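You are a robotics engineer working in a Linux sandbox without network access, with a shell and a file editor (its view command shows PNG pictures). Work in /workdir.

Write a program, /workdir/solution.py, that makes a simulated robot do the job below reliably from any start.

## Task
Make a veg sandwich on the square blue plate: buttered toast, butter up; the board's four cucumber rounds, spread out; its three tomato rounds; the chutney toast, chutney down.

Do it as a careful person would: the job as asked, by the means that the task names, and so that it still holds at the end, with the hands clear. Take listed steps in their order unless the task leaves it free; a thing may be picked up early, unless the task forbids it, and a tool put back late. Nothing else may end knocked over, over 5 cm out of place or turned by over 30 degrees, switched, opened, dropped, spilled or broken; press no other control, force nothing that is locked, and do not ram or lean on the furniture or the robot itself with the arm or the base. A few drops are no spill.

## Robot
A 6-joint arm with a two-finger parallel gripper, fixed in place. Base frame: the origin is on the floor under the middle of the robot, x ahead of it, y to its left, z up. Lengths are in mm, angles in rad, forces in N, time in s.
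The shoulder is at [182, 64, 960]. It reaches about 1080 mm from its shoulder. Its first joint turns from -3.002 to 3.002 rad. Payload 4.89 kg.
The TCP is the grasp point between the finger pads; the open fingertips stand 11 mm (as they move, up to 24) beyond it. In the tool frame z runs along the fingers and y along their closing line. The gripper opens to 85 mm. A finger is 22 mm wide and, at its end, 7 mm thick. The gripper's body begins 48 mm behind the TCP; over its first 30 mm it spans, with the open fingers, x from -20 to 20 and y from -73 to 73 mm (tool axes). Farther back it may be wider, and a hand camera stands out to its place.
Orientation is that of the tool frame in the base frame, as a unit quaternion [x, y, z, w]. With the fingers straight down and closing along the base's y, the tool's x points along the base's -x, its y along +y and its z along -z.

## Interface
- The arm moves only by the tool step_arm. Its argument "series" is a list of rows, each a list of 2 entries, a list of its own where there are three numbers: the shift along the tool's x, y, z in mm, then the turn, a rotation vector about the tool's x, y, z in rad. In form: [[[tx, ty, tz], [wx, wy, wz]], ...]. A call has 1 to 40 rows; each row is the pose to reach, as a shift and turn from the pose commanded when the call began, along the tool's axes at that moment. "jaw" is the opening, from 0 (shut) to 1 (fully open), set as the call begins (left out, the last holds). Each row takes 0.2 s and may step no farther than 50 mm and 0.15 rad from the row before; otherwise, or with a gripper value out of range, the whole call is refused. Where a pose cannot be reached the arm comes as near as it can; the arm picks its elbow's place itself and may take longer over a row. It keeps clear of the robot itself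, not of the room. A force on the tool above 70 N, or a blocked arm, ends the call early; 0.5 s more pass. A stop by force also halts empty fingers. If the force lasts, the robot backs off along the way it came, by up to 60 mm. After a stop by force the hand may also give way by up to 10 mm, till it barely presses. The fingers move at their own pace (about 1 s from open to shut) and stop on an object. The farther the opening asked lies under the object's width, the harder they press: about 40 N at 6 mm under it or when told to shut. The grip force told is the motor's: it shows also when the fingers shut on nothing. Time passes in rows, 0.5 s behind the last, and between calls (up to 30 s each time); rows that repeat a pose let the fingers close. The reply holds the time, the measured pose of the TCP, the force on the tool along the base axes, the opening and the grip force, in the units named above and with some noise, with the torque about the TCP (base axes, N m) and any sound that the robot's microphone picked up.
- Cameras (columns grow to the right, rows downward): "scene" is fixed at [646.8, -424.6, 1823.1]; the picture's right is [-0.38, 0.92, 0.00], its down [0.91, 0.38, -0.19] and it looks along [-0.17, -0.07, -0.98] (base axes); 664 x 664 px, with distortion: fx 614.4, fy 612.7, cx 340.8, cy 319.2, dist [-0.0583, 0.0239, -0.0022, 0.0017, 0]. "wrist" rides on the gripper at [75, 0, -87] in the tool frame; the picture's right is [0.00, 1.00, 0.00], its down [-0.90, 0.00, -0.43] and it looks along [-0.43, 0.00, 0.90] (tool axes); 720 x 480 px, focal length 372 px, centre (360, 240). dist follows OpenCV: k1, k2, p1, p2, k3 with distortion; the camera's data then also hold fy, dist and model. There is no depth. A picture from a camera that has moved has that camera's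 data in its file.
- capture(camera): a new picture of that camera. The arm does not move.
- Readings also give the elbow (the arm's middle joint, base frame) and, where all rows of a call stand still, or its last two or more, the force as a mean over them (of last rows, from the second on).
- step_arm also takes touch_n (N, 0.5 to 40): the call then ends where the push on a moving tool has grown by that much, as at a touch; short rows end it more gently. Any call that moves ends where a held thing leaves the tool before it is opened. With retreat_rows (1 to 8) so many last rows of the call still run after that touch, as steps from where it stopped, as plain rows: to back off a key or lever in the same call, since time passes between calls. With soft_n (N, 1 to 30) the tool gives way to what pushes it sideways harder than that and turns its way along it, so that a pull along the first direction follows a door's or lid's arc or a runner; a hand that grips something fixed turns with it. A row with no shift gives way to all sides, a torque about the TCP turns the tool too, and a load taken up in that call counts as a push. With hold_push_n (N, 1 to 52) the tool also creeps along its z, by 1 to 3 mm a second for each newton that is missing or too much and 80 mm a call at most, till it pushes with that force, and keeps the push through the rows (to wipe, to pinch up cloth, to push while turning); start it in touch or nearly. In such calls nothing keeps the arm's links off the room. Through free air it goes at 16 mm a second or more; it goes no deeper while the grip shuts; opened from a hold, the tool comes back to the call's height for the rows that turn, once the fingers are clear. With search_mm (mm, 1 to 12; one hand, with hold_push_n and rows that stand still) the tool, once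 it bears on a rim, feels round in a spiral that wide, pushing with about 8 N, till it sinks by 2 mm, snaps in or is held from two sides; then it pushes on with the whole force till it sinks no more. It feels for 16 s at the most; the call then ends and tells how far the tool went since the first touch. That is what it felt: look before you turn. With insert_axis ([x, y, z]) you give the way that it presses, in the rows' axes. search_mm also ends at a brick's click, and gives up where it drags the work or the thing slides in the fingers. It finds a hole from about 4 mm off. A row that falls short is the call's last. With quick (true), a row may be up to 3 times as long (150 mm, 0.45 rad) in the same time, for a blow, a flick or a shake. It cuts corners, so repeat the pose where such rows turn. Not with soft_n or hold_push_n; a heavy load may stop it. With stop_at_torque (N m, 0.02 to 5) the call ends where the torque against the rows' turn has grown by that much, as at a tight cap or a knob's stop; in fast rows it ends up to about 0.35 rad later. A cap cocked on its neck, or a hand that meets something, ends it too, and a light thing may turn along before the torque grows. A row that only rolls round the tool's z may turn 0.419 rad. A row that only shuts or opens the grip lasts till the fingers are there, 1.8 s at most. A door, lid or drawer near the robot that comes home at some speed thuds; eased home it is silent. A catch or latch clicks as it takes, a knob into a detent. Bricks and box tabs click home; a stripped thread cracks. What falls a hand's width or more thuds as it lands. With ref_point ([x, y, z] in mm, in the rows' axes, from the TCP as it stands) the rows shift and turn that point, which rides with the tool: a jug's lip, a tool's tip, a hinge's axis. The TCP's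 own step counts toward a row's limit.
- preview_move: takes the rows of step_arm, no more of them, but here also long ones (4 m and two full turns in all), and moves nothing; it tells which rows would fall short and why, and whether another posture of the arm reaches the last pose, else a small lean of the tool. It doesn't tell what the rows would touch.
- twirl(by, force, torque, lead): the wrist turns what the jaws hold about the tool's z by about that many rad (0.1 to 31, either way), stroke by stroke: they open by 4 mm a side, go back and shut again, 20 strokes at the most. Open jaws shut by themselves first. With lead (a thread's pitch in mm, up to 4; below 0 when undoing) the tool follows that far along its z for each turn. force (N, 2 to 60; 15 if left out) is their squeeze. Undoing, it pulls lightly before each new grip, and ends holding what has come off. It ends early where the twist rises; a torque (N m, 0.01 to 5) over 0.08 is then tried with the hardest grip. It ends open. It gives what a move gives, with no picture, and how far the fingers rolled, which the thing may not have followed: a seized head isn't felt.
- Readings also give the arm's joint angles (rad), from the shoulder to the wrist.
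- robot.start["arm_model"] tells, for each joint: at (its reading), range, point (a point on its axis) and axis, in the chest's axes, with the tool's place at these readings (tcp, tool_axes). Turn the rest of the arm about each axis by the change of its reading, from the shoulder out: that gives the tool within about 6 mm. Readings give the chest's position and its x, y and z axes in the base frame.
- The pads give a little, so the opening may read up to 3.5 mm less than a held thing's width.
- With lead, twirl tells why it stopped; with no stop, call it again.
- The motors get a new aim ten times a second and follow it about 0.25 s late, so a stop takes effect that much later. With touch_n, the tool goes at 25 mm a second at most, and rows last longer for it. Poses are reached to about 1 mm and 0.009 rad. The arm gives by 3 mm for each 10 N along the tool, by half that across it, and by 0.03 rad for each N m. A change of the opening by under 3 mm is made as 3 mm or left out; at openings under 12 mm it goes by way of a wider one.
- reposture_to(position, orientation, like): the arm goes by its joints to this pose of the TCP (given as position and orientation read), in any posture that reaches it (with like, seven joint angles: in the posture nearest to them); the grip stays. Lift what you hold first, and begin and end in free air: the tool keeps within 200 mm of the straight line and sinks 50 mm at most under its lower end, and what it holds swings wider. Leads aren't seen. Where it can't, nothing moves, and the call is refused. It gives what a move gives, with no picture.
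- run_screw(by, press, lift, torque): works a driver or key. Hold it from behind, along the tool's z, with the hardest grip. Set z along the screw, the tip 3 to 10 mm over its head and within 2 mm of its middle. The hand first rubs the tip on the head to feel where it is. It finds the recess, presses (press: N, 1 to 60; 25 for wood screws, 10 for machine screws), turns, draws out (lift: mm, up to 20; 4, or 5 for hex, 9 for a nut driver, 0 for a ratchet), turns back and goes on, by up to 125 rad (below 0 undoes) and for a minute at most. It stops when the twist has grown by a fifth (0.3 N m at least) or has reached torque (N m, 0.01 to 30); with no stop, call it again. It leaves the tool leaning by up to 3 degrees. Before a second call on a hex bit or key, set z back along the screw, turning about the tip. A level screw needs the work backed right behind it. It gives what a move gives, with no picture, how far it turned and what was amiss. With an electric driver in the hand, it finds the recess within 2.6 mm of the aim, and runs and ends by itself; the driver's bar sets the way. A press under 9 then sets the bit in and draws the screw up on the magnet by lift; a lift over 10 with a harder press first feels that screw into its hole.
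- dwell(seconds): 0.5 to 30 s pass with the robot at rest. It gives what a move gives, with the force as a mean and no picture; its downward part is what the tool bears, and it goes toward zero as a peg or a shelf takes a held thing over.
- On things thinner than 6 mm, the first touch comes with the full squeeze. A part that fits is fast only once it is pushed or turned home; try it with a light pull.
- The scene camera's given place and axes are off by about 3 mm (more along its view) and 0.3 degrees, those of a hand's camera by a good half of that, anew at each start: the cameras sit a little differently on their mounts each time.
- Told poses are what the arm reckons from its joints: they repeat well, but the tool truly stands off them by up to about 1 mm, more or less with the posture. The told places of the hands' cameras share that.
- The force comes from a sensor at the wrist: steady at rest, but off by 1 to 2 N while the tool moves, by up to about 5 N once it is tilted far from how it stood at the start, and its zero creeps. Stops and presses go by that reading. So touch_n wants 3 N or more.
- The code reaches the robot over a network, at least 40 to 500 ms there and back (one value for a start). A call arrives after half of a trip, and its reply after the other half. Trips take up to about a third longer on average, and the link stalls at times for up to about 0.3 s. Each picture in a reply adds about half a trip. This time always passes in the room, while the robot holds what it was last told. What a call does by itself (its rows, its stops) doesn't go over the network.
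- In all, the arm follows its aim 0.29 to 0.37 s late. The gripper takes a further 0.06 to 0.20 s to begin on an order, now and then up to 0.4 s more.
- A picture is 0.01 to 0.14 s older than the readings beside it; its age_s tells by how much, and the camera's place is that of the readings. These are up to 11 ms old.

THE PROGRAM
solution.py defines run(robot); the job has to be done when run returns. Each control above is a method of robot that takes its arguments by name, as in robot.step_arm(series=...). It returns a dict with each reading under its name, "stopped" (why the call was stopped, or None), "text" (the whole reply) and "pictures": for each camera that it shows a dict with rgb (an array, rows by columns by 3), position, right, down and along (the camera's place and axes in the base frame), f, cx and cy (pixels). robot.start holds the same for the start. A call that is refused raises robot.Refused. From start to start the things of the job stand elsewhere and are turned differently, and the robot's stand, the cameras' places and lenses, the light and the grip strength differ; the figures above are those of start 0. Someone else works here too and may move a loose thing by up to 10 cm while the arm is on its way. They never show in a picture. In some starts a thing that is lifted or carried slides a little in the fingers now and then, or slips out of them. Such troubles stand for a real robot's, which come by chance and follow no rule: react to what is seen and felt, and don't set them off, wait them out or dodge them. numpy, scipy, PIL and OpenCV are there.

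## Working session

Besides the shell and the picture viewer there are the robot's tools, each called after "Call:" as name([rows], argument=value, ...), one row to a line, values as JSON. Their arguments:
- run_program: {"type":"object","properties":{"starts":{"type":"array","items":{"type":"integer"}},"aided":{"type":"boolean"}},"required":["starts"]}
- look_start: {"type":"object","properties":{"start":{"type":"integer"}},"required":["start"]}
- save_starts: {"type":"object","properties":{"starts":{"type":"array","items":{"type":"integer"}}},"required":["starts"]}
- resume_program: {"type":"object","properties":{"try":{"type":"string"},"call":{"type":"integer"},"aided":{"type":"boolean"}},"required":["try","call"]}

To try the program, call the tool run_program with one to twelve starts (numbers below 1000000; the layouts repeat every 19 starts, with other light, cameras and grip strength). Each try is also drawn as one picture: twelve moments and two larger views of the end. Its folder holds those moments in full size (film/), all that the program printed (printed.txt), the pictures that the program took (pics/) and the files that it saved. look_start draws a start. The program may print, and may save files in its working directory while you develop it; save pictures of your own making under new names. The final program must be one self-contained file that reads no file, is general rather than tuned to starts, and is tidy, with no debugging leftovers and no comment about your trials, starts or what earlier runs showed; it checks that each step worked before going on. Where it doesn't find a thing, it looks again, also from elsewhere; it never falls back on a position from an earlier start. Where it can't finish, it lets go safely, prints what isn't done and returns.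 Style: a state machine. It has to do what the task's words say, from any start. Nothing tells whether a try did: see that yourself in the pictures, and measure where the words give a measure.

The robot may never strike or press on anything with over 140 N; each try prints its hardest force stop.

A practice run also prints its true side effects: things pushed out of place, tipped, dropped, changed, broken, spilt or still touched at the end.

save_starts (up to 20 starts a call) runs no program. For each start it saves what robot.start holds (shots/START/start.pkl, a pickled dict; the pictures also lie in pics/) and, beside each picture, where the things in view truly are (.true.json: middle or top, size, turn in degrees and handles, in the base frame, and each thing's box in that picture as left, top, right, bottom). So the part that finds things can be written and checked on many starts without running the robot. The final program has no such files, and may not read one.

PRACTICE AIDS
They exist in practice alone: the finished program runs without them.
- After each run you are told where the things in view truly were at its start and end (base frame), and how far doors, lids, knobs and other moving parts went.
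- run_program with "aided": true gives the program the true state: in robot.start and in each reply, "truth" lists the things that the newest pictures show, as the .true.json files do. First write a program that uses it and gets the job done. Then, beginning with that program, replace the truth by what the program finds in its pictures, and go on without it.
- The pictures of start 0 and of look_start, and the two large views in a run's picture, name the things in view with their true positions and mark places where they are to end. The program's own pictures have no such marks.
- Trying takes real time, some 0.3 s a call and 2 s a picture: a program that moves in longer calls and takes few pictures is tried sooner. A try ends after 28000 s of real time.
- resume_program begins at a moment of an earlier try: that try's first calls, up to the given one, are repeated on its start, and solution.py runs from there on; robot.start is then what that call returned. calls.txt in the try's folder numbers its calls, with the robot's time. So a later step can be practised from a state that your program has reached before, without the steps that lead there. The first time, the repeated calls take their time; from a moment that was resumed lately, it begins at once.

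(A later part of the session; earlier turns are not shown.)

```bash
cd /workdir && cat dev/p6_job.py
```

```text
# ------------------------------------------------------------------- the job

BUTTERED, CHUTNEY = "buttered toast", "chutney toast"
STEPS = [BUTTERED] + [CUCUMBER.name] * 4 + [TOMATO.name] * 3 + [CHUTNEY]
SLOPES = {BUTTERED: (0.49, 0.66), CHUTNEY: (0.33, 0.56)}
# Where the rounds go, from the middle of the toast: forward (the way the toasts are laid) and to the left.
SPOTS = {CUCUMBER: ((25, 25), (25, -25), (-25, 25), (-25, -25)),
         TOMATO: ((13.5, 23.8), (13.5, -23.8), (-27.5, 0))}


class State(Enum):
    FIND_PLATE = auto()
    SURVEY = auto()
    CALIBRATE = auto()
    CHOOSE = auto()
    TAKE_TOAST = auto()
    LAY_TOAST = auto()
    CHECK_TOAST = auto()
    TAKE_ROUND = auto()
    LAY_ROUND = auto()
    CHECK_ROUND = auto()
    RECOVER = auto()
    END = auto()


@dataclass
class Hold:
    """What the fingers hold, in tool axes, and the pose in which they took it."""

    slab: Slab
    p: np.ndarray
    R: np.ndarray

    @property
    def points(self):
        return toast_points() if self.slab.kind is TOAST else self.slab.middle + [[0, 0, 12]]


class Sandwich:
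    """One method for each state; it returns the next state or raises Trouble."""

    PATIENCE = 7

    def __init__(self, robot):
        self.robot, self.arm, self.room = robot, Arm(robot), None
        self.calibrated = False
        self.laying_yaw = 0.0
        self.hold = self.unchecked = None
        self.mistaken, self.tried_grips = [], []

    def run(self):
        state, troubles, progress = State.FIND_PLATE, [], 0
        while state is not State.END:
            try:
                state = getattr(self, state.name.lower())()
            except (Trouble, self.robot.Refused) as trouble:
                troubles.append(str(trouble))
                state = State.RECOVER if len(troubles) < self.PATIENCE else State.END
            if self.done > progress:
                troubles, progress = [], self.done
        self.withdraw()
        if self.done < len(STEPS):
            print(f"Not done: {', '.join(STEPS[self.done:])}. The last trouble: {troubles[-1]}.")

    # ---- what is done and what is next

    @property
    def done(self):
        return len(self.room.stack) - bool(self.unchecked) if self.room else 0

    @property
    def step(self):
        return STEPS[self.done]

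    def laid(self, kind):
        return [slab for slab in self.room.stack if slab.kind is kind]

    def wanted(self, kind):
        return len(SPOTS[kind]) - len(self.laid(kind))

    def forward(self, yaw=None):
        """The way in which toasts are laid, square to the plate or to the toast on it."""
        base = self.room.stack[0] if self.room.stack else self.room.plate
        wish = bearing(self.room.plate.R[:, 0]) + (self.laying_yaw if yaw is None else yaw)
        return heading(wish + wrap(bearing(base.R[:, 0]) - wish, np.pi / 2))

    def floor(self, step):
        """The middle of the surface on which a step's thing comes to lie."""
        if step == BUTTERED:
            return self.room.plate.top - UP * PLATE_DEPTH
        return self.room.stack[0].top + UP * sum(kind.thick for kind in SPOTS if STEPS.index(kind.name) < STEPS.index(step))

    def free_spot(self, kind):
        forward = self.forward()
        spots = self.floor(kind.name) + np.array(SPOTS[kind]) @ [forward, np.cross(UP, forward)]
        return next(spot for spot in spots if all(apart(spot, slab.top) > 20 for slab in self.laid(kind)))

    # ---- moving and looking

    def travel(self, p, R, gap=None, via=()):
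        """Goes to a pose along the lowest way that clears everything, and on through further poses."""
        arm, relief = self.arm, self.room.rough_relief()
        points = np.vstack([hand_points(max(arm.gap, gap or 0)), self.hold.points if self.hold else np.empty((0, 3))])

        def raised(place, axes, height):
            place = place + UP * max(0, height - place[2])
            for _ in range(10):
                if not arm.kin.reaches(place, axes, spare=2):
                    place = place - 8 * unit(level(place - arm.kin.base))
            return place, axes

        for height in min(arm.p[2], p[2]) + np.arange(0, 301, 15):
            ends = raised(arm.p, arm.R, height), raised(p, R, height)
            places, axes = (np.array(part) for part in zip(*arm.path(*ends, shift=15)))
            if relief.clearance(places, axes, points).min() > 15:
                break
        corners = [end for end, given in zip(ends, (arm.p, p)) if end[0][2] > given[2] + 1]
        self.go([*corners, (p, R), *via], gap=gap, shift=25 if self.hold else 40)

    def go(self, poses, **how):
        stopped = self.arm.through(poses, **how)
        if stopped or np.linalg.norm(self.arm.p - poses[-1][0]) > 4:
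            raise Trouble(f"the arm did not get where it should ({self.arm.stopped or 'out of reach'})")

    def look(self, target, distance, baseline, **how):
        """Two pictures of a target from either side."""
        places, R = plan_look(self.arm, self.room, target, distance, baseline, **how)
        views = []
        for place in places:
            self.travel(place, R, gap=FULL_GAP)
            views.append(self.arm.picture())
        return views

    def track_plate(self, views, in_sight=0.6):
        """Follows the plate, which may have been moved since it was last seen."""
        plate = self.room.plate
        found = fit(views, plate, 4.0, (5, 5, 0), spin=0.03, in_sight=in_sight)
        if found.score < 0.6:
            guesses = find_boxes(views, PLATE, plate_blue, plate.top, 260, plate.top[2])
            fits = [fit(views, guess, 8.0, (10, 10, 0), in_sight=in_sight) for guess in guesses[:2]]
            found = max(fits + [found], key=lambda other: other.score)
        self.note(plate=found)
        if found.score < 0.5:
            raise Trouble("the plate is not where it was seen")
        self.room.move_plate(found)

    def let_go(self):
        """Puts back what the fingers still hold, opens them and backs off."""
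        arm, hold = self.arm, self.hold
        if hold and arm.holds():
            try:
                if hold.slab.kind is TOAST:
                    self.go([(arm.p + 70 * UP, axes_from(-UP, np.cross(-UP, arm.R[:, 0])))], shift=20)
                self.travel(hold.p - (62 if hold.slab.kind is TOAST else 25) * hold.R[:, 2], hold.R)
                arm.move(hold.p - hold.R[:, 2], hold.R, shift=4, touch=3)
            except Trouble:
                arm.move(arm.p - 150 * UP, shift=5, touch=3)
        self.hold = None
        arm.set_gap(min(FULL_GAP, arm.gap + 8))
        arm.move(arm.p - 35 * arm.R[:, 2] + 10 * UP)

    def withdraw(self):
        if self.room:
            arm = self.arm
            if self.hold or arm.p[2] < self.room.table + 60:
                self.let_go()
            inward = unit(level(arm.kin.base - self.room.plate.top))
            arm.move(arm.p + UP * max(0, self.room.table + 200 - arm.p[2]) + 30 * inward)

    # ---- states: learning the room

    def find_plate(self):
        arm = self.arm
        for swing in (0.0, 0.6, -1.2):
            if swing:
                p, R = arm.swung(swing)
                arm.move(p + 30 * UP, R)
            for camera in ("scene", "wrist"):
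                plate = sight_plate(arm.picture(camera))
                if plate:
                    self.room = Room(plate)
                    return State.SURVEY
        raise Trouble("the blue plate is not to be seen")

    def survey(self):
        room = self.room
        views = self.look(room.plate.top, 340, 180)
        if self.calibrated:
            self.track_plate(views)
        else:
            plate = settled(fit(views, fit(views, room.plate, 20.0, (30, 30, 30)), 6.0, tilt=0.1))
            self.room = room = Room(plate) if plate.score > 0.5 else None
            if not room:
                raise Trouble("the plate is not where it was seen")
        scene = self.arm.picture("scene")
        seen = sight_plate(scene)
        if seen:
            scene.place += room.plate.top - seen.top
        boards = find_boxes([scene, *views], BOARD, pale_wood, room.plate.top, 560, room.table + BOARD.thick)
        if not boards:
            raise Trouble("the board is not to be seen")
        views += self.look(boards[0].top, 410, 220, across=boards[0].R[:, 0])
        room.board = fit(views, boards[0], 10.0, (20, 20, 0))
        self.list_toasts([scene, *views])
        self.list_rounds([scene, *views])
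        room.map_clutter(views)
        return State.CHOOSE if self.calibrated else State.CALIBRATE

    def list_toasts(self, views):
        room = self.room
        middle, reach = (room.rack.top, 170) if room.rack else (room.plate.top, 380)
        crusts = find_boxes(views, CRUST, crust_orange, middle, reach, room.table + 109, 0.25)
        room.toasts = crusts[:2 - len(self.laid(TOAST))]
        if len(room.toasts) == 2:
            middle = level(room.toasts[0].top + room.toasts[1].top) / 2
            room.rack = Slab(RACK, middle + UP * (room.table + RACK.thick), room.toasts[0].R)

    def list_rounds(self, views):
        room = self.room
        room.loose = []
        for kind in SPOTS:
            found = find_rounds(views, kind, (room.plate.top + room.board.top) / 2, 460, room.table + 14)
            for piece in found:
                away = min(room.board.outside(piece.top), room.plate.outside(piece.top))
                piece.score *= float(np.interp(away, [50, 230], [1, 0]))
                if room.rack and room.rack.outside(piece.top) < 25:
                    piece.score *= 0.2
                if any(apart(piece.top, slab.top) < 14 for slab in self.laid(kind) + self.mistaken):
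                    piece.score = 0
            found = sorted((piece for piece in found if piece.score > 0.1), key=lambda piece: -piece.score)
            room.loose += found[:self.wanted(kind)]

    def calibrate(self):
        """Learns how the hand camera sits: sees the plate with the hand turned both ways, then touches it."""
        arm, room = self.arm, self.room
        plates, hands = [], [None]
        for _ in range(2):
            views = self.look(room.plate.top, 250, 150, unlike=hands[-1])
            plates.append(settled(fit(views, room.plate, 8.0, tilt=0.1)))
            hands.append(arm.R)
        if min(plate.score for plate in plates) < 0.5 or apart(plates[0].top, plates[1].top) > 14:
            raise Trouble("the plate is not where it was seen")
        room.plate = replace(plates[1], top=(plates[0].top + plates[1].top) / 2)
        height = room.plate.top[2] + self.feel_plate()
        rows = np.vstack([np.column_stack([-R, np.eye(3)[:, :2]]) for R in hands[1:]])
        solution = np.linalg.lstsq(rows, np.concatenate([plate.top - UP * height for plate in plates]), rcond=0.2)[0]
        arm.camera_error, room.plate.top = solution[:3], np.r_[solution[3:], height]
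        rise, room.table = room.plate.lowest - room.table, room.plate.lowest
        for slab in room.things()[1:]:
            slab.top = slab.top + UP * rise
        self.calibrated = True
        self.note(error=arm.camera_error, table=room.table, plate=room.plate)
        return State.CHOOSE

    def feel_plate(self):
        """Touches the plate's floor; tells how much higher it is than it looked."""
        arm, room, gap = self.arm, self.room, 20.0
        plate = room.plate
        spots = plate.top + np.array([(0, 0), (30, 0), (-30, 0), (0, 30), (0, -30)]) @ plate.R[:, :2].T
        spot = max(spots, key=lambda spot: min([55] + [apart(spot, piece.top) for piece in room.loose]))
        p = spot + UP * (tip_reach(gap) - PLATE_DEPTH)
        R = orientations(plate.normal[None] * -1, 24)
        R = R[np.argmin(np.where(arm.kin.reaches(p, R), rolling(arm, p, R), np.inf))]
        self.travel(p + 60 * UP, R, gap=gap, via=[(p + 9 * UP, R)])
        if not arm.move(p - 9 * UP, R, shift=2, touch=3):
            raise Trouble("the plate is not at the height where it was seen")
        rise = arm.p[2] - p[2]
        self.go([(p + 50 * UP, R)])
        return rise

    def choose(self):
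        if self.unchecked:
            return self.unchecked
        if self.done == len(STEPS):
            return State.END
        return State.TAKE_TOAST if self.step in SLOPES else State.TAKE_ROUND

    def recover(self):
        if not self.room:
            return State.FIND_PLATE
        self.let_go()
        return State.SURVEY

    # ---- states: the toasts

    def take_toast(self):
        arm, room, name = self.arm, self.room, self.step
        crust, spread = self.find_toast(name)
        p = crust.top + UP * (tip_reach(TOAST_GAP) - GRIP_DEPTH)
        R, up = self.choose_laying(name, p, spread)
        self.travel(p + 45 * UP, R, gap=32.0)
        self.go([(p, R)], shift=5, touch=4)
        if not arm.pinch(13.6, 10.6, 1.4):
            raise Trouble(f"the fingers did not find the {name}")
        room.toasts = [other for other in room.toasts if other is not crust]
        self.hold = Hold(toast_in_hand(up), p, R)
        self.go([(p + 62 * UP, R)], shift=12)
        return State.LAY_TOAST

    def find_toast(self, name):
        """The top crust of a toast in the rack, and the way that its spread faces."""
        room = self.room
        if not room.toasts:
            raise Trouble("no toast is to be seen in the rack")
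        middle = np.mean([crust.top for crust in room.toasts], axis=0)
        views = self.look(middle - 30 * UP, 230, 230, across=room.toasts[0].R[:, 1])
        guesses = find_boxes(views, CRUST, crust_orange, middle, 180, middle[2], 0.25)[:len(room.toasts)]
        crusts = [fit(views, guess, 4.0, (5, 5, 2)) for guess in guesses]
        room.toasts = [crust for crust in crusts if crust.score > 0.4]
        for crust in room.toasts:
            green, mottle = upright_signs(views, crust)
            self.note(crust=crust, green=green, mottle=mottle * 100)
            if (np.ptp(green) > 0.1 and green.max() > 0) == (name == CHUTNEY):
                face = np.argmax(green) if name == CHUTNEY else np.argmin(mottle)
                return crust, crust.R[:, 1] * (1 - 2 * face)
        raise Trouble(f"the {name} is not in the rack")

    def choose_laying(self, name, p, spread):
        """Settles from where a toast is laid; tells the hand's axes at the rack, and whether its y then points up."""
        arm, room = self.arm, self.room
        outward = unit(level(room.plate.top - arm.kin.base))
        options = []
        for yaw, way in itertools.product(np.arange(4) * np.pi / 2, (-1, 1)):
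            R, up = axes_from(-UP, spread * way), way if name == BUTTERED else -way
            poses = plan_laying(self.floor(name), self.forward(yaw), up, SLOPES[name])
            clearance = laying_clearance(arm, room, poses)
            if arm.kin.reaches(p, R) and clearance > -3:
                merit = min(clearance, 3) + 2 * self.forward(yaw) @ outward - 0.1 * rolling(arm, p, R)
                options.append((merit + 5 * (name == CHUTNEY and yaw == self.laying_yaw), yaw, R, up, poses))
        self.note(options=[o[:2] for o in options])
        for _, yaw, R, up, poses in sorted(options, key=lambda option: -option[0]):
            if arm.allows(poses):
                self.laying_yaw = yaw
                return R, up
        raise Trouble(f"there is no room to lay the {name}")

    def lay_toast(self):
        arm, name = self.arm, self.step
        up = np.sign(self.hold.slab.normal[1])
        *tilting, _, _, _ = plan_laying(self.floor(name), self.forward(), up, SLOPES[name])
        self.travel(*tilting[0], via=tilting[1:])
        for _ in range(3):
            self.track_plate([arm.picture()], in_sight=0.3)
            self.note(scene=arm.picture("scene"))
            *_, over, (p, R), lowered, out = plan_laying(self.floor(name), self.forward(), up, SLOPES[name])
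            if apart(over[0], arm.p) < 8:
                break
            self.go([over], shift=20)
        if not arm.holds():
            raise Trouble(f"the {name} slipped out of the fingers")
        self.go([(p + 10 * UP, R)], shift=20)
        arm.move(p + (1.5 if name == BUTTERED else -3) * UP, R, shift=2.5, touch=3)
        arm.set_gap(TOAST_RELEASE)
        self.note_laid(Slab(TOAST, self.floor(name) + UP * TOAST.thick, yawed(bearing(self.forward()))), State.CHECK_TOAST)
        arm.move(*lowered, shift=5, rotation=0.04, touch=4)
        arm.move(*out, shift=4)
        self.go([(out[0] - 30 * self.forward() + 70 * UP, out[1])])
        return State.CHECK_TOAST

    def note_laid(self, slab, check):
        self.room.stack.append(slab)
        self.hold, self.unchecked = None, check

    def check_toast(self):
        room, name = self.room, self.step
        views = self.look(room.stack[-1].top, 260, 150)
        self.track_plate(views)
        expected = room.stack[-1]
        toast = fit(views, expected, 12.0, (15, 15, 3), tilt=0.05)
        patch = toast.top + np.stack(np.meshgrid(*[np.arange(-28, 29)] * 2), -1) @ toast.R[:, :2].T
        self.note(toast=toast, off=toast.top - expected.top, signs=np.array([face_signs(view, patch) for view in views]) * [1, 100])
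        room.stack[-1] = Slab(TOAST, level(toast.top) + UP * expected.top[2], yawed(bearing(toast.R[:, 0])))
        self.unchecked = None
        return State.CHOOSE

    # ---- states: the rounds

    def take_round(self):
        arm, room = self.arm, self.room
        choices = [piece for piece in room.loose if piece.kind.name == self.step]
        if not choices:
            raise Trouble(f"a {self.step} is not to be seen")
        piece = self.measure_round(max(choices, key=lambda piece: piece.score))
        kind = piece.kind
        p, R, gap = plan_grip(arm, room, piece, self.tried_grips)
        self.tried_grips.append(R[:, 1])
        self.travel(p - 40 * R[:, 2], R, gap=gap, via=[(p - 14 * R[:, 2], R)])
        if arm.move(p, R, shift=2.5, touch=3.5):
            self.note(touched=arm.p - p)
            if np.linalg.norm(arm.p - p) > 3:
                raise Trouble(f"the fingers met something on their way to a {kind.name}")
            arm.move(arm.p - 1.2 * R[:, 2], R)
        if not arm.pinch(kind.width + 1.6, kind.width - 5, 0.45):
            raise Trouble(f"the fingers did not find a {kind.name}")
        self.hold = Hold(Slab(kind, (piece.top - arm.p) @ arm.R * [1, 0, 1], arm.R.T @ piece.R), arm.p, arm.R)
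        self.note(gap=arm.gap, grip=arm.grip, lean=np.degrees(angle_between(R[:, 2], -UP)), held=self.hold.slab)
        room.loose = [other for other in room.loose if other is not piece]
        self.go([(p - 30 * R[:, 2], R)], shift=10)
        return State.LAY_ROUND

    def measure_round(self, guess):
        """Looks closely at a round, from other sides too if need be, and at what lies next to it."""
        room, views, piece = self.room, [], guess
        for attempt in range(3):
            facing = unit(UP + 0.45 * heading(2.5 * attempt) * (attempt > 0))
            pair = self.look(guess.top, 185, 130, facing=facing)
            views += pair
            near = [other for other in find_rounds(views, guess.kind, guess.top, 60, guess.top[2]) if other.score > 0.25
                    and all(apart(other.top, slab.top) > 14 for slab in self.laid(guess.kind))]
            piece = fit_round(pair, min(near or [guess], key=lambda other: apart(other.top, guess.top)))
            self.note(piece=piece)
            if piece.score > 0.5 or not near:
                break
        if piece.score < 0.35:
            self.mistaken.append(guess)
            raise Trouble(f"a {guess.kind.name} is not where it was seen")
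        others = [other for other in room.loose if other is not guess and apart(other.top, piece.top) > 14]
        for index, other in enumerate(others):
            if apart(other.top, piece.top) < 75:
                others[index] = max(fit_round(views, other), replace(other, score=0.35), key=lambda slab: slab.score)
        room.loose = others + [piece]
        room.board = fit(views, room.board, 4.0, (3, 3, 0), spin=0.01)
        return piece

    def lay_round(self):
        arm, room, hold = self.arm, self.room, self.hold
        kind = hold.slab.kind
        p, R = plan_release(arm, room, hold.slab, self.free_spot(kind))
        for _ in range(3):
            self.travel(p + 40 * UP, R)
            view = arm.picture()
            seen = fit([view], Slab(kind, arm.p + arm.R @ hold.slab.top, arm.R @ hold.slab.R), 5.0, (4, 4, 1.5), tilt=0.1, in_sight=0.4)
            self.note(seen=seen, slid=(seen.top - arm.p) @ arm.R - hold.slab.top, grip=arm.grip)
            if seen.score > 0.5:
                hold.slab = Slab(kind, (seen.top - arm.p) @ arm.R * [1, 0, 1], arm.R.T @ seen.R)
            elif not arm.holds():
                raise Trouble(f"a {kind.name} slipped out of the fingers")
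            view.hide(seen.top + outline(kind)[0] * 1.1 @ seen.R[:, :2].T)
            self.track_plate([view], in_sight=0.25)
            spot = self.free_spot(kind)
            p, R = plan_release(arm, room, hold.slab, spot)
            if apart(p, arm.p) < 10:
                break
        self.go([(p + 25 * UP, R), (p + 8 * UP, R)], shift=15)
        arm.move(p, R, shift=2.5, touch=3)
        arm.set_gap(arm.gap + 6)
        self.note_laid(Slab(kind, spot + UP * kind.thick), State.CHECK_ROUND)
        self.go([(arm.p + 30 * UP, R)], shift=15)
        return State.CHECK_ROUND

    def check_round(self):
        room = self.room
        views = self.look(self.floor(self.step), 230, 130)
        self.track_plate(views)
        expected = room.stack[-1]
        found = fit_round(views, expected)
        self.note(found=found, off=found.top - expected.top, flat=fit(views, expected, 5.0, (5, 5, 1.5)))
        if found.score > 0.4:
            room.stack[-1] = found
        self.unchecked, self.tried_grips = None, []
        return State.CHOOSE

    def note(self, **what):
        pass


def run(robot):
    Sandwich(robot).run()
```

```bash
cd /workdir && cat dev/p2_view.py dev/p3_fit.py dev/p4_find.py
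```

```text
# ------------------------------------------------------------------- cameras

class View:
    """A picture with its camera's geometry."""

    def __init__(self, picture):
        self.rgb = np.asarray(picture["rgb"])
        self.place = np.array(picture["position"], float)
        self.axes = np.array([picture["right"], picture["down"], picture["along"]], float)
        self.matrix = np.array([[picture["f"], 0, picture["cx"]],
                                [0, picture.get("fy", picture["f"]), picture["cy"]], [0, 0, 1]], float)
        self.dist = np.array(picture.get("dist", np.zeros(5)), float)
        self.smooth = cv2.GaussianBlur(self.rgb.astype(np.float32), (0, 0), 0.7)
        self.clear = np.ones(self.rgb.shape[:2], np.uint8)

    def hide(self, points, margin=4):
        """Marks the part of the picture that a convex body covers."""
        hull = cv2.convexHull(np.round(self.project(points)).astype(np.int32))
        cv2.fillConvexPoly(self.clear, hull, 0)
        cv2.polylines(self.clear, [hull], True, 0, 2 * margin)

    def colours(self, points):
        """The colours at a grid of points, and which of the points are in sight."""
        pixels = self.project(points).astype(np.float32)
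        return (cv2.remap(self.smooth, pixels, None, cv2.INTER_LINEAR),
                cv2.remap(self.clear, pixels, None, cv2.INTER_NEAREST) > 0)

    def grain(self, point):
        """The size of a pixel at a point."""
        return (point - self.place) @ self.axes[2] / self.matrix[0, 0]

    def project(self, points):
        q = (np.asarray(points, float) - self.place) @ self.axes.T
        depth = np.maximum(q[..., 2], 1.0)
        x, y = np.clip(q[..., 0] / depth, -2, 2), np.clip(q[..., 1] / depth, -2, 2)
        k1, k2, p1, p2, k3 = self.dist
        r2 = x * x + y * y
        radial = 1 + r2 * (k1 + r2 * (k2 + r2 * k3))
        u = x * radial + 2 * p1 * x * y + p2 * (r2 + 2 * x * x)
        v = y * radial + p1 * (r2 + 2 * y * y) + 2 * p2 * x * y
        return np.stack([u, v], -1) * self.matrix.diagonal()[:2] + self.matrix[:2, 2] - 0.5

    def rays(self, pixels):
        pixels = np.asarray(pixels, float) + 0.5
        xy = cv2.undistortPoints(pixels.reshape(-1, 1, 2), self.matrix, self.dist).reshape(-1, 2)
        return unit(np.column_stack([xy, np.ones(len(xy))]) @ self.axes).reshape(*pixels.shape[:-1], 3)

    def on_plane(self, pixels, height):
        rays = self.rays(pixels)
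        return self.place + rays * ((height - self.place[2]) / np.minimum(rays[..., 2:], -0.05))


def hide_hand(view, p, R, gap):
    """Masks the fingers in a picture."""
    tip, half = tip_reach(gap), gap / 2
    sections = [(half, half + FINGER_THICK, tip, 11), (half, half + 13, tip - 38, 12),
                (half - 8, half + 30, tip - 44, 15), (4, 75, -62, 20)]
    for side in (-1, 1):
        for pair in zip(sections, sections[1:]):
            corners = [(x, side * y, z) for inner, outer, z, w in pair for x in (-w, w) for y in (inner, outer)]
            view.hide(p + np.array(corners) @ R.T)
# ------------------------------------------------------------ fitting shapes

@dataclass(frozen=True)
class Kind:
    """A flat thing: its measures, and the mixes of red, green and blue that fall off across its outline."""

    name: str
    length: float
    width: float
    thick: float
    corner: float
    edges: tuple
    wall: float = 0.0
    bevel: float = 0.0
    oval: float = 0.0


PLATE = Kind("plate", 150, 150, 9, 4, ((-1, 0, 1),), wall=8)
BOARD = Kind("board", 290, 160, 12, 4, ((0, 1, 0), (0.6, 0, -0.6)), wall=11)
TOAST = Kind("toast", 105, 105, 13, 14, ((1, 0, -1), (0, 1, 0)), wall=11)
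CRUST = Kind("top crust", 100, 13, 0, 2, ((0.7, 0.7, -0.7),))
RACK = Kind("rack", 100, 110, 48, 5, ())
CUCUMBER = Kind("cucumber round", 41, 41, 7, 20.5, ((0.3, 0.7, 0),), bevel=1.3, oval=0.02)
TOMATO = Kind("tomato round", 44, 44, 8, 22, ((1, 0, 0), (1, -1, 0)), wall=6, bevel=0.5, oval=0.02)


@dataclass
class Slab:
    """Where a flat thing is: the middle of its upper face, and its axes with z out of that face."""

    kind: Kind
    top: np.ndarray
    R: np.ndarray = field(default_factory=lambda: np.eye(3))
    score: float = 0.0

    @property
    def normal(self):
        return self.R[:, 2]

    @property
    def middle(self):
        return self.top - self.normal * self.kind.thick / 2

    @property
    def tilt(self):
        return float(angle_between(self.normal, UP))

    @property
    def lowest(self):
        corners = np.array(list(itertools.product((-0.5, 0.5), (-0.5, 0.5), (-1, 0))))
        return self.top[2] + np.min(corners * [self.kind.length, self.kind.width, self.kind.thick] @ self.R[2])

    def outside(self, points):
        """How far points lie outside the outline, along the face."""
        kind = self.kind
        over = np.abs((points - self.top) @ self.R[:, :2]) - [kind.length / 2, kind.width / 2] + kind.corner
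        return np.linalg.norm(np.maximum(over, 0), axis=-1) + np.minimum(over.max(-1), 0) - kind.corner


def yawed(angle):
    return turn(UP, angle)


def settled(slab):
    """The slab, set level if it is within the error of measuring it."""
    return slab if slab.tilt > 0.02 else replace(slab, R=yawed(bearing(slab.R[:, 0])))


def outline(kind):
    """Points along a thing's outline and the outward directions there, in its own plane."""
    if kind.corner * 2 >= kind.length:
        out = heading(np.arange(48) * np.pi / 24)[:, :2]
        return out * (kind.corner - kind.bevel), out
    points, out = [], []
    for normal in ((1, 0), (0, 1), (-1, 0), (0, -1)):
        half = np.array([kind.length, kind.width]) / 2
        along = np.array([-normal[1], normal[0]])
        span = abs(half @ along) - kind.corner - 1
        for s in np.linspace(-span, span, int(np.clip(span / 2, 6, 24))):
            points.append(half * normal + s * along)
            out.append(normal)
    return np.array(points), np.array(out, float)


def edge_offsets(view, kind, points, across, reach):
    """For each point, how far off along `across` the outline shows, and how clearly (0 to 1)."""
    step = max(0.25, view.grain(points.mean(0)) / 2)
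    count = int(reach / step) + 4
    s = np.arange(-count, count + 1) * step
    colour, seen = view.colours(points[:, None] + s[:, None] * across[:, None])
    inner, outer = colour[:, :-6], colour[:, 6:]
    fall = ((inner - outer) @ np.array(kind.edges, np.float32).T).max(-1)
    contrast = fall / ((inner + outer).max(-1) / 2 + 30) * (seen[:, :-6] & seen[:, 6:])
    peak = (fall[:, 1:-1] >= fall[:, :-2]) & (fall[:, 1:-1] > fall[:, 2:])
    clarity = np.tanh(np.maximum(contrast[:, 1:-1], 0) / 0.2) * peak
    best = np.argmax(clarity * fall[:, 1:-1] * np.exp(-(s[4:-4] / reach) ** 2), axis=1)
    rows = np.arange(len(points))
    before, at, after = (fall[rows, best + k] for k in range(3))
    fine = np.clip(0.5 * (before - after) / np.minimum(before - 2 * at + after, -1e-6), -0.5, 0.5)
    return s[4:-4][best] + fine * step, clarity[rows, best], seen[:, count]


def fit(views, guess, reach, shift=(20, 20, 20), tilt=0.0, spin=0.5, in_sight=0.6):
    """Moves a slab until its outline lies on the edges in the views, as far as shift, tilt and spin allow.

    The score is the share of the outline that shows, of at least the share that has to be in_sight.
    """
    kind = guess.kind
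    flat, out = outline(kind)
    top, R, moved = guess.top.astype(float), guess.R, np.zeros(9)
    slack = np.array([*shift, tilt, tilt, spin, *[kind.oval] * 3]) + 1e-6
    for span in np.r_[np.geomspace(reach, 1.2, 7), 1.2]:
        local = flat @ (np.eye(2) + [[moved[6], moved[8]], [moved[8], moved[7]]])
        rim, outward = top + local @ R[:, :2].T, out @ R[:, :2].T
        rows, offsets, weights, shown = [], [], [], []
        for view in views:
            wall = np.flatnonzero(np.sum((view.place - rim) * outward, -1) > 0) if kind.wall else []
            index = np.r_[np.arange(len(rim)), wall].astype(int)
            points = np.vstack([rim, rim[wall] - R[:, 2] * kind.wall])
            across = unit(np.cross(np.cross(R[:, 2], outward[index]), view.place - points))
            offset, clarity, seen = edge_offsets(view, kind, points, across, max(span, 1.5 * view.grain(top)))
            a, xy = across @ R, flat[index]
            rows.append(np.column_stack([a, np.cross(points - top, across) @ R, a[:, :2] * xy,
                                         a[:, 0] * xy[:, 1] + a[:, 1] * xy[:, 0]]))
            offsets.append(offset)
            weights.append(clarity / max(1.0, view.grain(top)) ** 2)
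            hit = clarity * (np.abs(offset) < max(1.0, view.grain(top)))
            np.maximum.at(hit, index, hit.copy())
            shown.append(hit[:len(rim)][seen[:len(rim)]])
        rows, offsets, weights = np.vstack(rows), np.concatenate(offsets), np.concatenate(weights)
        change = np.zeros(9)
        for _ in range(5):
            w = weights / (1 + ((offsets - rows @ change) / (0.35 * span)) ** 2) ** 2 / 4
            change = np.linalg.solve((rows.T * w) @ rows + np.diag(slack ** -2.0),
                                     (rows.T * w) @ offsets - moved / slack ** 2)
        top, R, moved = top + R @ change[:3], R @ Rotation.from_rotvec(change[3:6]).as_matrix(), moved + change
    shown = np.concatenate(shown)
    return Slab(kind, top, R, float(shown.sum() / max(len(shown), in_sight * len(flat) * len(views))))


def match_faces(views, guess):
    """Lifts and tilts a round's face until its seed pattern is the same in two views; also tells how alike."""
    steps = np.arange(-20, 20.1, 0.5)
    plane = np.stack(np.meshgrid(steps, steps), -1)
    inside = np.linalg.norm(plane, axis=-1) < 19
    mask = inside.astype(np.float32)
    sight = unit(sum(unit(view.place - guess.top) for view in views))
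    aside = unit(np.cross(sight, views[1].place - views[0].place))

    def pose(x):
        return guess.top + sight * x[0], guess.R @ Rotation.from_rotvec([x[1] / 20, x[2] / 20, 0]).as_matrix()

    def pattern(view, points, blur):
        green = view.colours(points)[0][..., 1] * mask
        near, far = (cv2.GaussianBlur(green, (0, 0), size)[inside] / cv2.GaussianBlur(mask, (0, 0), size)[inside]
                     for size in (blur, 2.5 * blur))
        return unit(near - far + 1e-6)

    def misfit(x, blur):
        top, R = pose(x)
        points = top + plane @ R[:, :2].T
        return pattern(views[0], points + aside * x[3], blur) - pattern(views[1], points - aside * x[3], blur)

    x = np.zeros(4)
    for blur in (4.0, 1.5):
        for _ in range(6):
            error = misfit(x, blur)
            slope = np.column_stack([(misfit(x + step, blur) - misfit(x - step, blur)) / 0.6 for step in 0.3 * np.eye(4)])
            x -= np.clip(np.linalg.solve(slope.T @ slope + 1e-4 * np.eye(4), slope.T @ error), -3, 3)
    return Slab(guess.kind, *pose(x), 1 - np.sum(misfit(x, 1.5) ** 2) / 2)


def fit_round(views, guess):
    """Fits a round: its outline roughly, its face's plane by the seed pattern, then its outline in that plane."""
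    leans = [np.eye(3)] + [turn(heading(way), 0.5) for way in np.arange(6) * np.pi / 3]
    fits = [fit(views, Slab(guess.kind, guess.top, lean), 7.0, (10, 10, 6), tilt=0.3) for lean in leans]
    rough = max(fits, key=lambda found: found.score - 0.03 * found.tilt)
    starts = (rough, Slab(guess.kind, rough.top))
    faces = [match_faces(pair, start) for pair in itertools.combinations(views, 2) for start in starts]
    face = max(faces, key=lambda found: found.score)
    found = fit(views, face, 3.0, (5, 5, 0))
    return replace(found, score=found.score * face.score ** 2)
# ------------------------------------------------------------ finding things

def ramp(value, low, high):
    return np.clip((value - low) / (high - low), 0, 1)


def ratios(colour):
    """The logarithms of red over green and of green over blue."""
    red, green, blue = np.moveaxis(np.log(colour + 10.0), -1, 0)
    return red - green, green - blue


def plate_blue(colour):
    warm, yellow = ratios(colour)
    return ramp(-warm - yellow, 0.22, 0.5) * ramp(-yellow, 0.08, 0.22)


def pale_wood(colour):
    warm, yellow = ratios(colour)
    return ramp(warm, -0.03, 0.04) * ramp(-warm, -0.38, -0.28) * ramp(yellow, 0.08, 0.18) * ramp(-yellow, -0.7, -0.55)


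def table_brown(colour):
    warm, yellow = ratios(colour)
    return ramp(warm, 0.25, 0.35) * ramp(-yellow, -0.7, -0.55)


def crust_orange(colour):
    warm, yellow = ratios(colour)
    return ramp(warm, 0.15, 0.28) * ramp(-warm, -0.8, -0.6) * ramp(yellow, 0.35, 0.55) * colour[..., 1]


def cucumber_green(colour):
    warm, yellow = ratios(colour)
    green = ramp(-warm, -0.02, 0.08) * ramp(yellow, 0.04, 0.16) * ramp(-yellow, -0.9, -0.65)
    return np.maximum(green, 0.45 * ramp(colour.min(-1), 200, 235))


def tomato_red(colour):
    return np.maximum(colour[..., 0] - 0.75 * colour[..., 1], 0) * ramp(ratios(colour)[0], 0.2, 0.4)


class Chart:
    """A square of the room seen from above, as a grid of cells."""

    def __init__(self, middle, reach, cell):
        self.cell = cell
        steps = np.arange(-reach, reach + cell / 2, cell)
        self.points = level(middle) + np.stack([*np.meshgrid(steps, steps), np.zeros((len(steps),) * 2)], -1)

    def index(self, points):
        cells = np.round((np.asarray(points)[..., :2] - self.points[0, 0, :2]) / self.cell).astype(int)
        cells = np.clip(cells, 0, len(self.points) - 1)
        return cells[..., 1], cells[..., 0]

    def paint(self, views, height, measure):
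        """The mean over the views of a colour measure in a level plane, and how many views see each cell."""
        total, count = np.zeros((2, *self.points.shape[:2]), np.float32)
        for view in views:
            colour, seen = view.colours(self.points + UP * height)
            total += measure(colour) * seen
            count += seen
        return total / np.maximum(count, 1), count

    def stencil(self, slab, inner, outer):
        """A kernel that averages the cells between two distances from a slab's outline."""
        reach = np.ceil((np.hypot(slab.kind.length, slab.kind.width) / 2 + max(outer, 0)) / self.cell) * self.cell
        distance = slab.outside(Chart(slab.top, reach, self.cell).points)
        kernel = ((distance > inner) & (distance <= outer)).astype(np.float32)
        return kernel / kernel.sum()

    def peaks(self, score, apart, least):
        """The cells of the best scores, best first."""
        highest = ndimage.maximum_filter(score, size=int(2 * apart / self.cell) + 1)
        found = []
        for cell in sorted(zip(*np.nonzero((score == highest) & (score > least))), key=lambda cell: -score[cell]):
            if all(np.hypot(*np.subtract(cell, other)) * self.cell > apart for other in found):
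                found.append(cell)
        return found


def find_boxes(views, kind, measure, middle, reach, height, least=0.3):
    """Level slabs that stand out from their surroundings by a colour measure, best first."""
    chart = Chart(middle, reach, 2.5 if kind.width < 50 else 4.0)
    image = chart.paint(views, height, measure)[0]
    image = image / max(1.0, np.percentile(image, 99.8))
    yaws = np.arange(0, np.pi / 2 if kind.length == kind.width else np.pi, np.pi / 30)
    band = -15 if kind is PLATE else -np.inf
    scores = []
    for yaw in yaws:
        slab = Slab(kind, np.zeros(3), yawed(yaw))
        inside, around = (cv2.filter2D(image, -1, chart.stencil(slab, *edges), borderType=cv2.BORDER_CONSTANT)
                          for edges in ((band, 0), (2, 14)))
        scores.append(inside - around)
    best, score = np.argmax(scores, 0), np.max(scores, 0)
    return [Slab(kind, chart.points[cell] + UP * height, yawed(yaws[best[cell]]), float(score[cell]))
            for cell in chart.peaks(score, 35, least)]


def find_rounds(views, kind, middle, reach, height):
    """Places that look like a round in at least one view, likeliest first."""
    chart = Chart(middle, reach, 2.0)
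    measure = tomato_red if kind is TOMATO else cucumber_green
    ring = np.round(heading(np.arange(12) * np.pi / 6)[:, :2] * (kind.corner + 8) / chart.cell).astype(int)
    disc = chart.stencil(Slab(kind, np.zeros(3)), -np.inf, -5)
    scores = []
    for view in views:
        image, seen = chart.paint([view], height, measure)
        inside, soft = cv2.filter2D(image, -1, disc), cv2.GaussianBlur(image, (0, 0), 1.2)
        around = np.sort([np.roll(soft, tuple(step), (0, 1)) for step in ring], axis=0)[-3]
        contrast = inside - around
        if kind is TOMATO:
            table = np.percentile(image[(image > 20) & (seen > 0)], 60) if (image > 20).any() else 0
            contrast = np.minimum(contrast, inside - 0.8 * table) / (0.8 * table + 10)
        whole = cv2.erode(seen, np.ones((23, 23))) > 0
        scores.append(np.where(whole, np.minimum(ndimage.maximum_filter(contrast, 3), 1.0), np.nan))
    scores = np.ma.masked_invalid(scores)
    score = ((scores.max(0) + scores.mean(0)) / 2).filled(0)
    score = cv2.GaussianBlur(score.astype(np.float32), (0, 0), 1.0)
    return [Slab(kind, chart.points[cell] + UP * height, score=float(score[cell])) for cell in chart.peaks(score, 25, 0.12)]


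def sight_plate(view):
    """The plate in one picture with nothing known of the room; its size in the picture gives its height."""
    labels, count = ndimage.label(ndimage.binary_closing(plate_blue(view.smooth) * view.clear > 0.6, iterations=2))
    found = []
    for label in 1 + np.flatnonzero(np.bincount(labels.ravel(), minlength=count + 1)[1:] > 1200):
        hull = cv2.convexHull(np.argwhere(labels == label)[:, ::-1].astype(np.float32))[:, 0]
        corners = view.on_plane(hull, view.place[2] - 1000) - view.place
        (x, y), sides, angle = cv2.minAreaRect(corners[:, :2].astype(np.float32))
        if max(sides) < 1.15 * min(sides):
            top = view.place + np.array([x, y, -1000]) * PLATE.length / np.mean(sides)
            found.append(fit([view], Slab(PLATE, top, yawed(np.radians(angle))), 6.0))
    return max((plate for plate in found if plate.score > 0.6), key=lambda plate: plate.score, default=None)


def face_signs(view, points):
    """How green and how mottled a patch of toast is: chutney is green, butter smooth and bare toast mottled."""
    colour = view.colours(points)[0]
    shade = np.log(colour[..., 1:].mean(-1) + 10)
    mottle = np.median(np.abs(cv2.GaussianBlur(shade, (0, 0), 1.2) - cv2.GaussianBlur(shade, (0, 0), 4.0)))
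    return -ratios(np.median(colour, axis=(0, 1)))[0], mottle


def upright_signs(views, crust):
    """The signs of both faces of a toast in the rack: first of the face that the crust's y points out of."""
    patch = np.stack(np.meshgrid(np.arange(-28, 29), np.arange(18, 45)), -1) @ [crust.R[:, 0], -UP]
    signs = []
    for outward in (crust.R[:, 1], -crust.R[:, 1]):
        view = max(views, key=lambda view: view.place @ outward)
        signs.append(face_signs(view, crust.top + outward * TOAST.thick / 2 + patch))
    return np.array(signs).T
```

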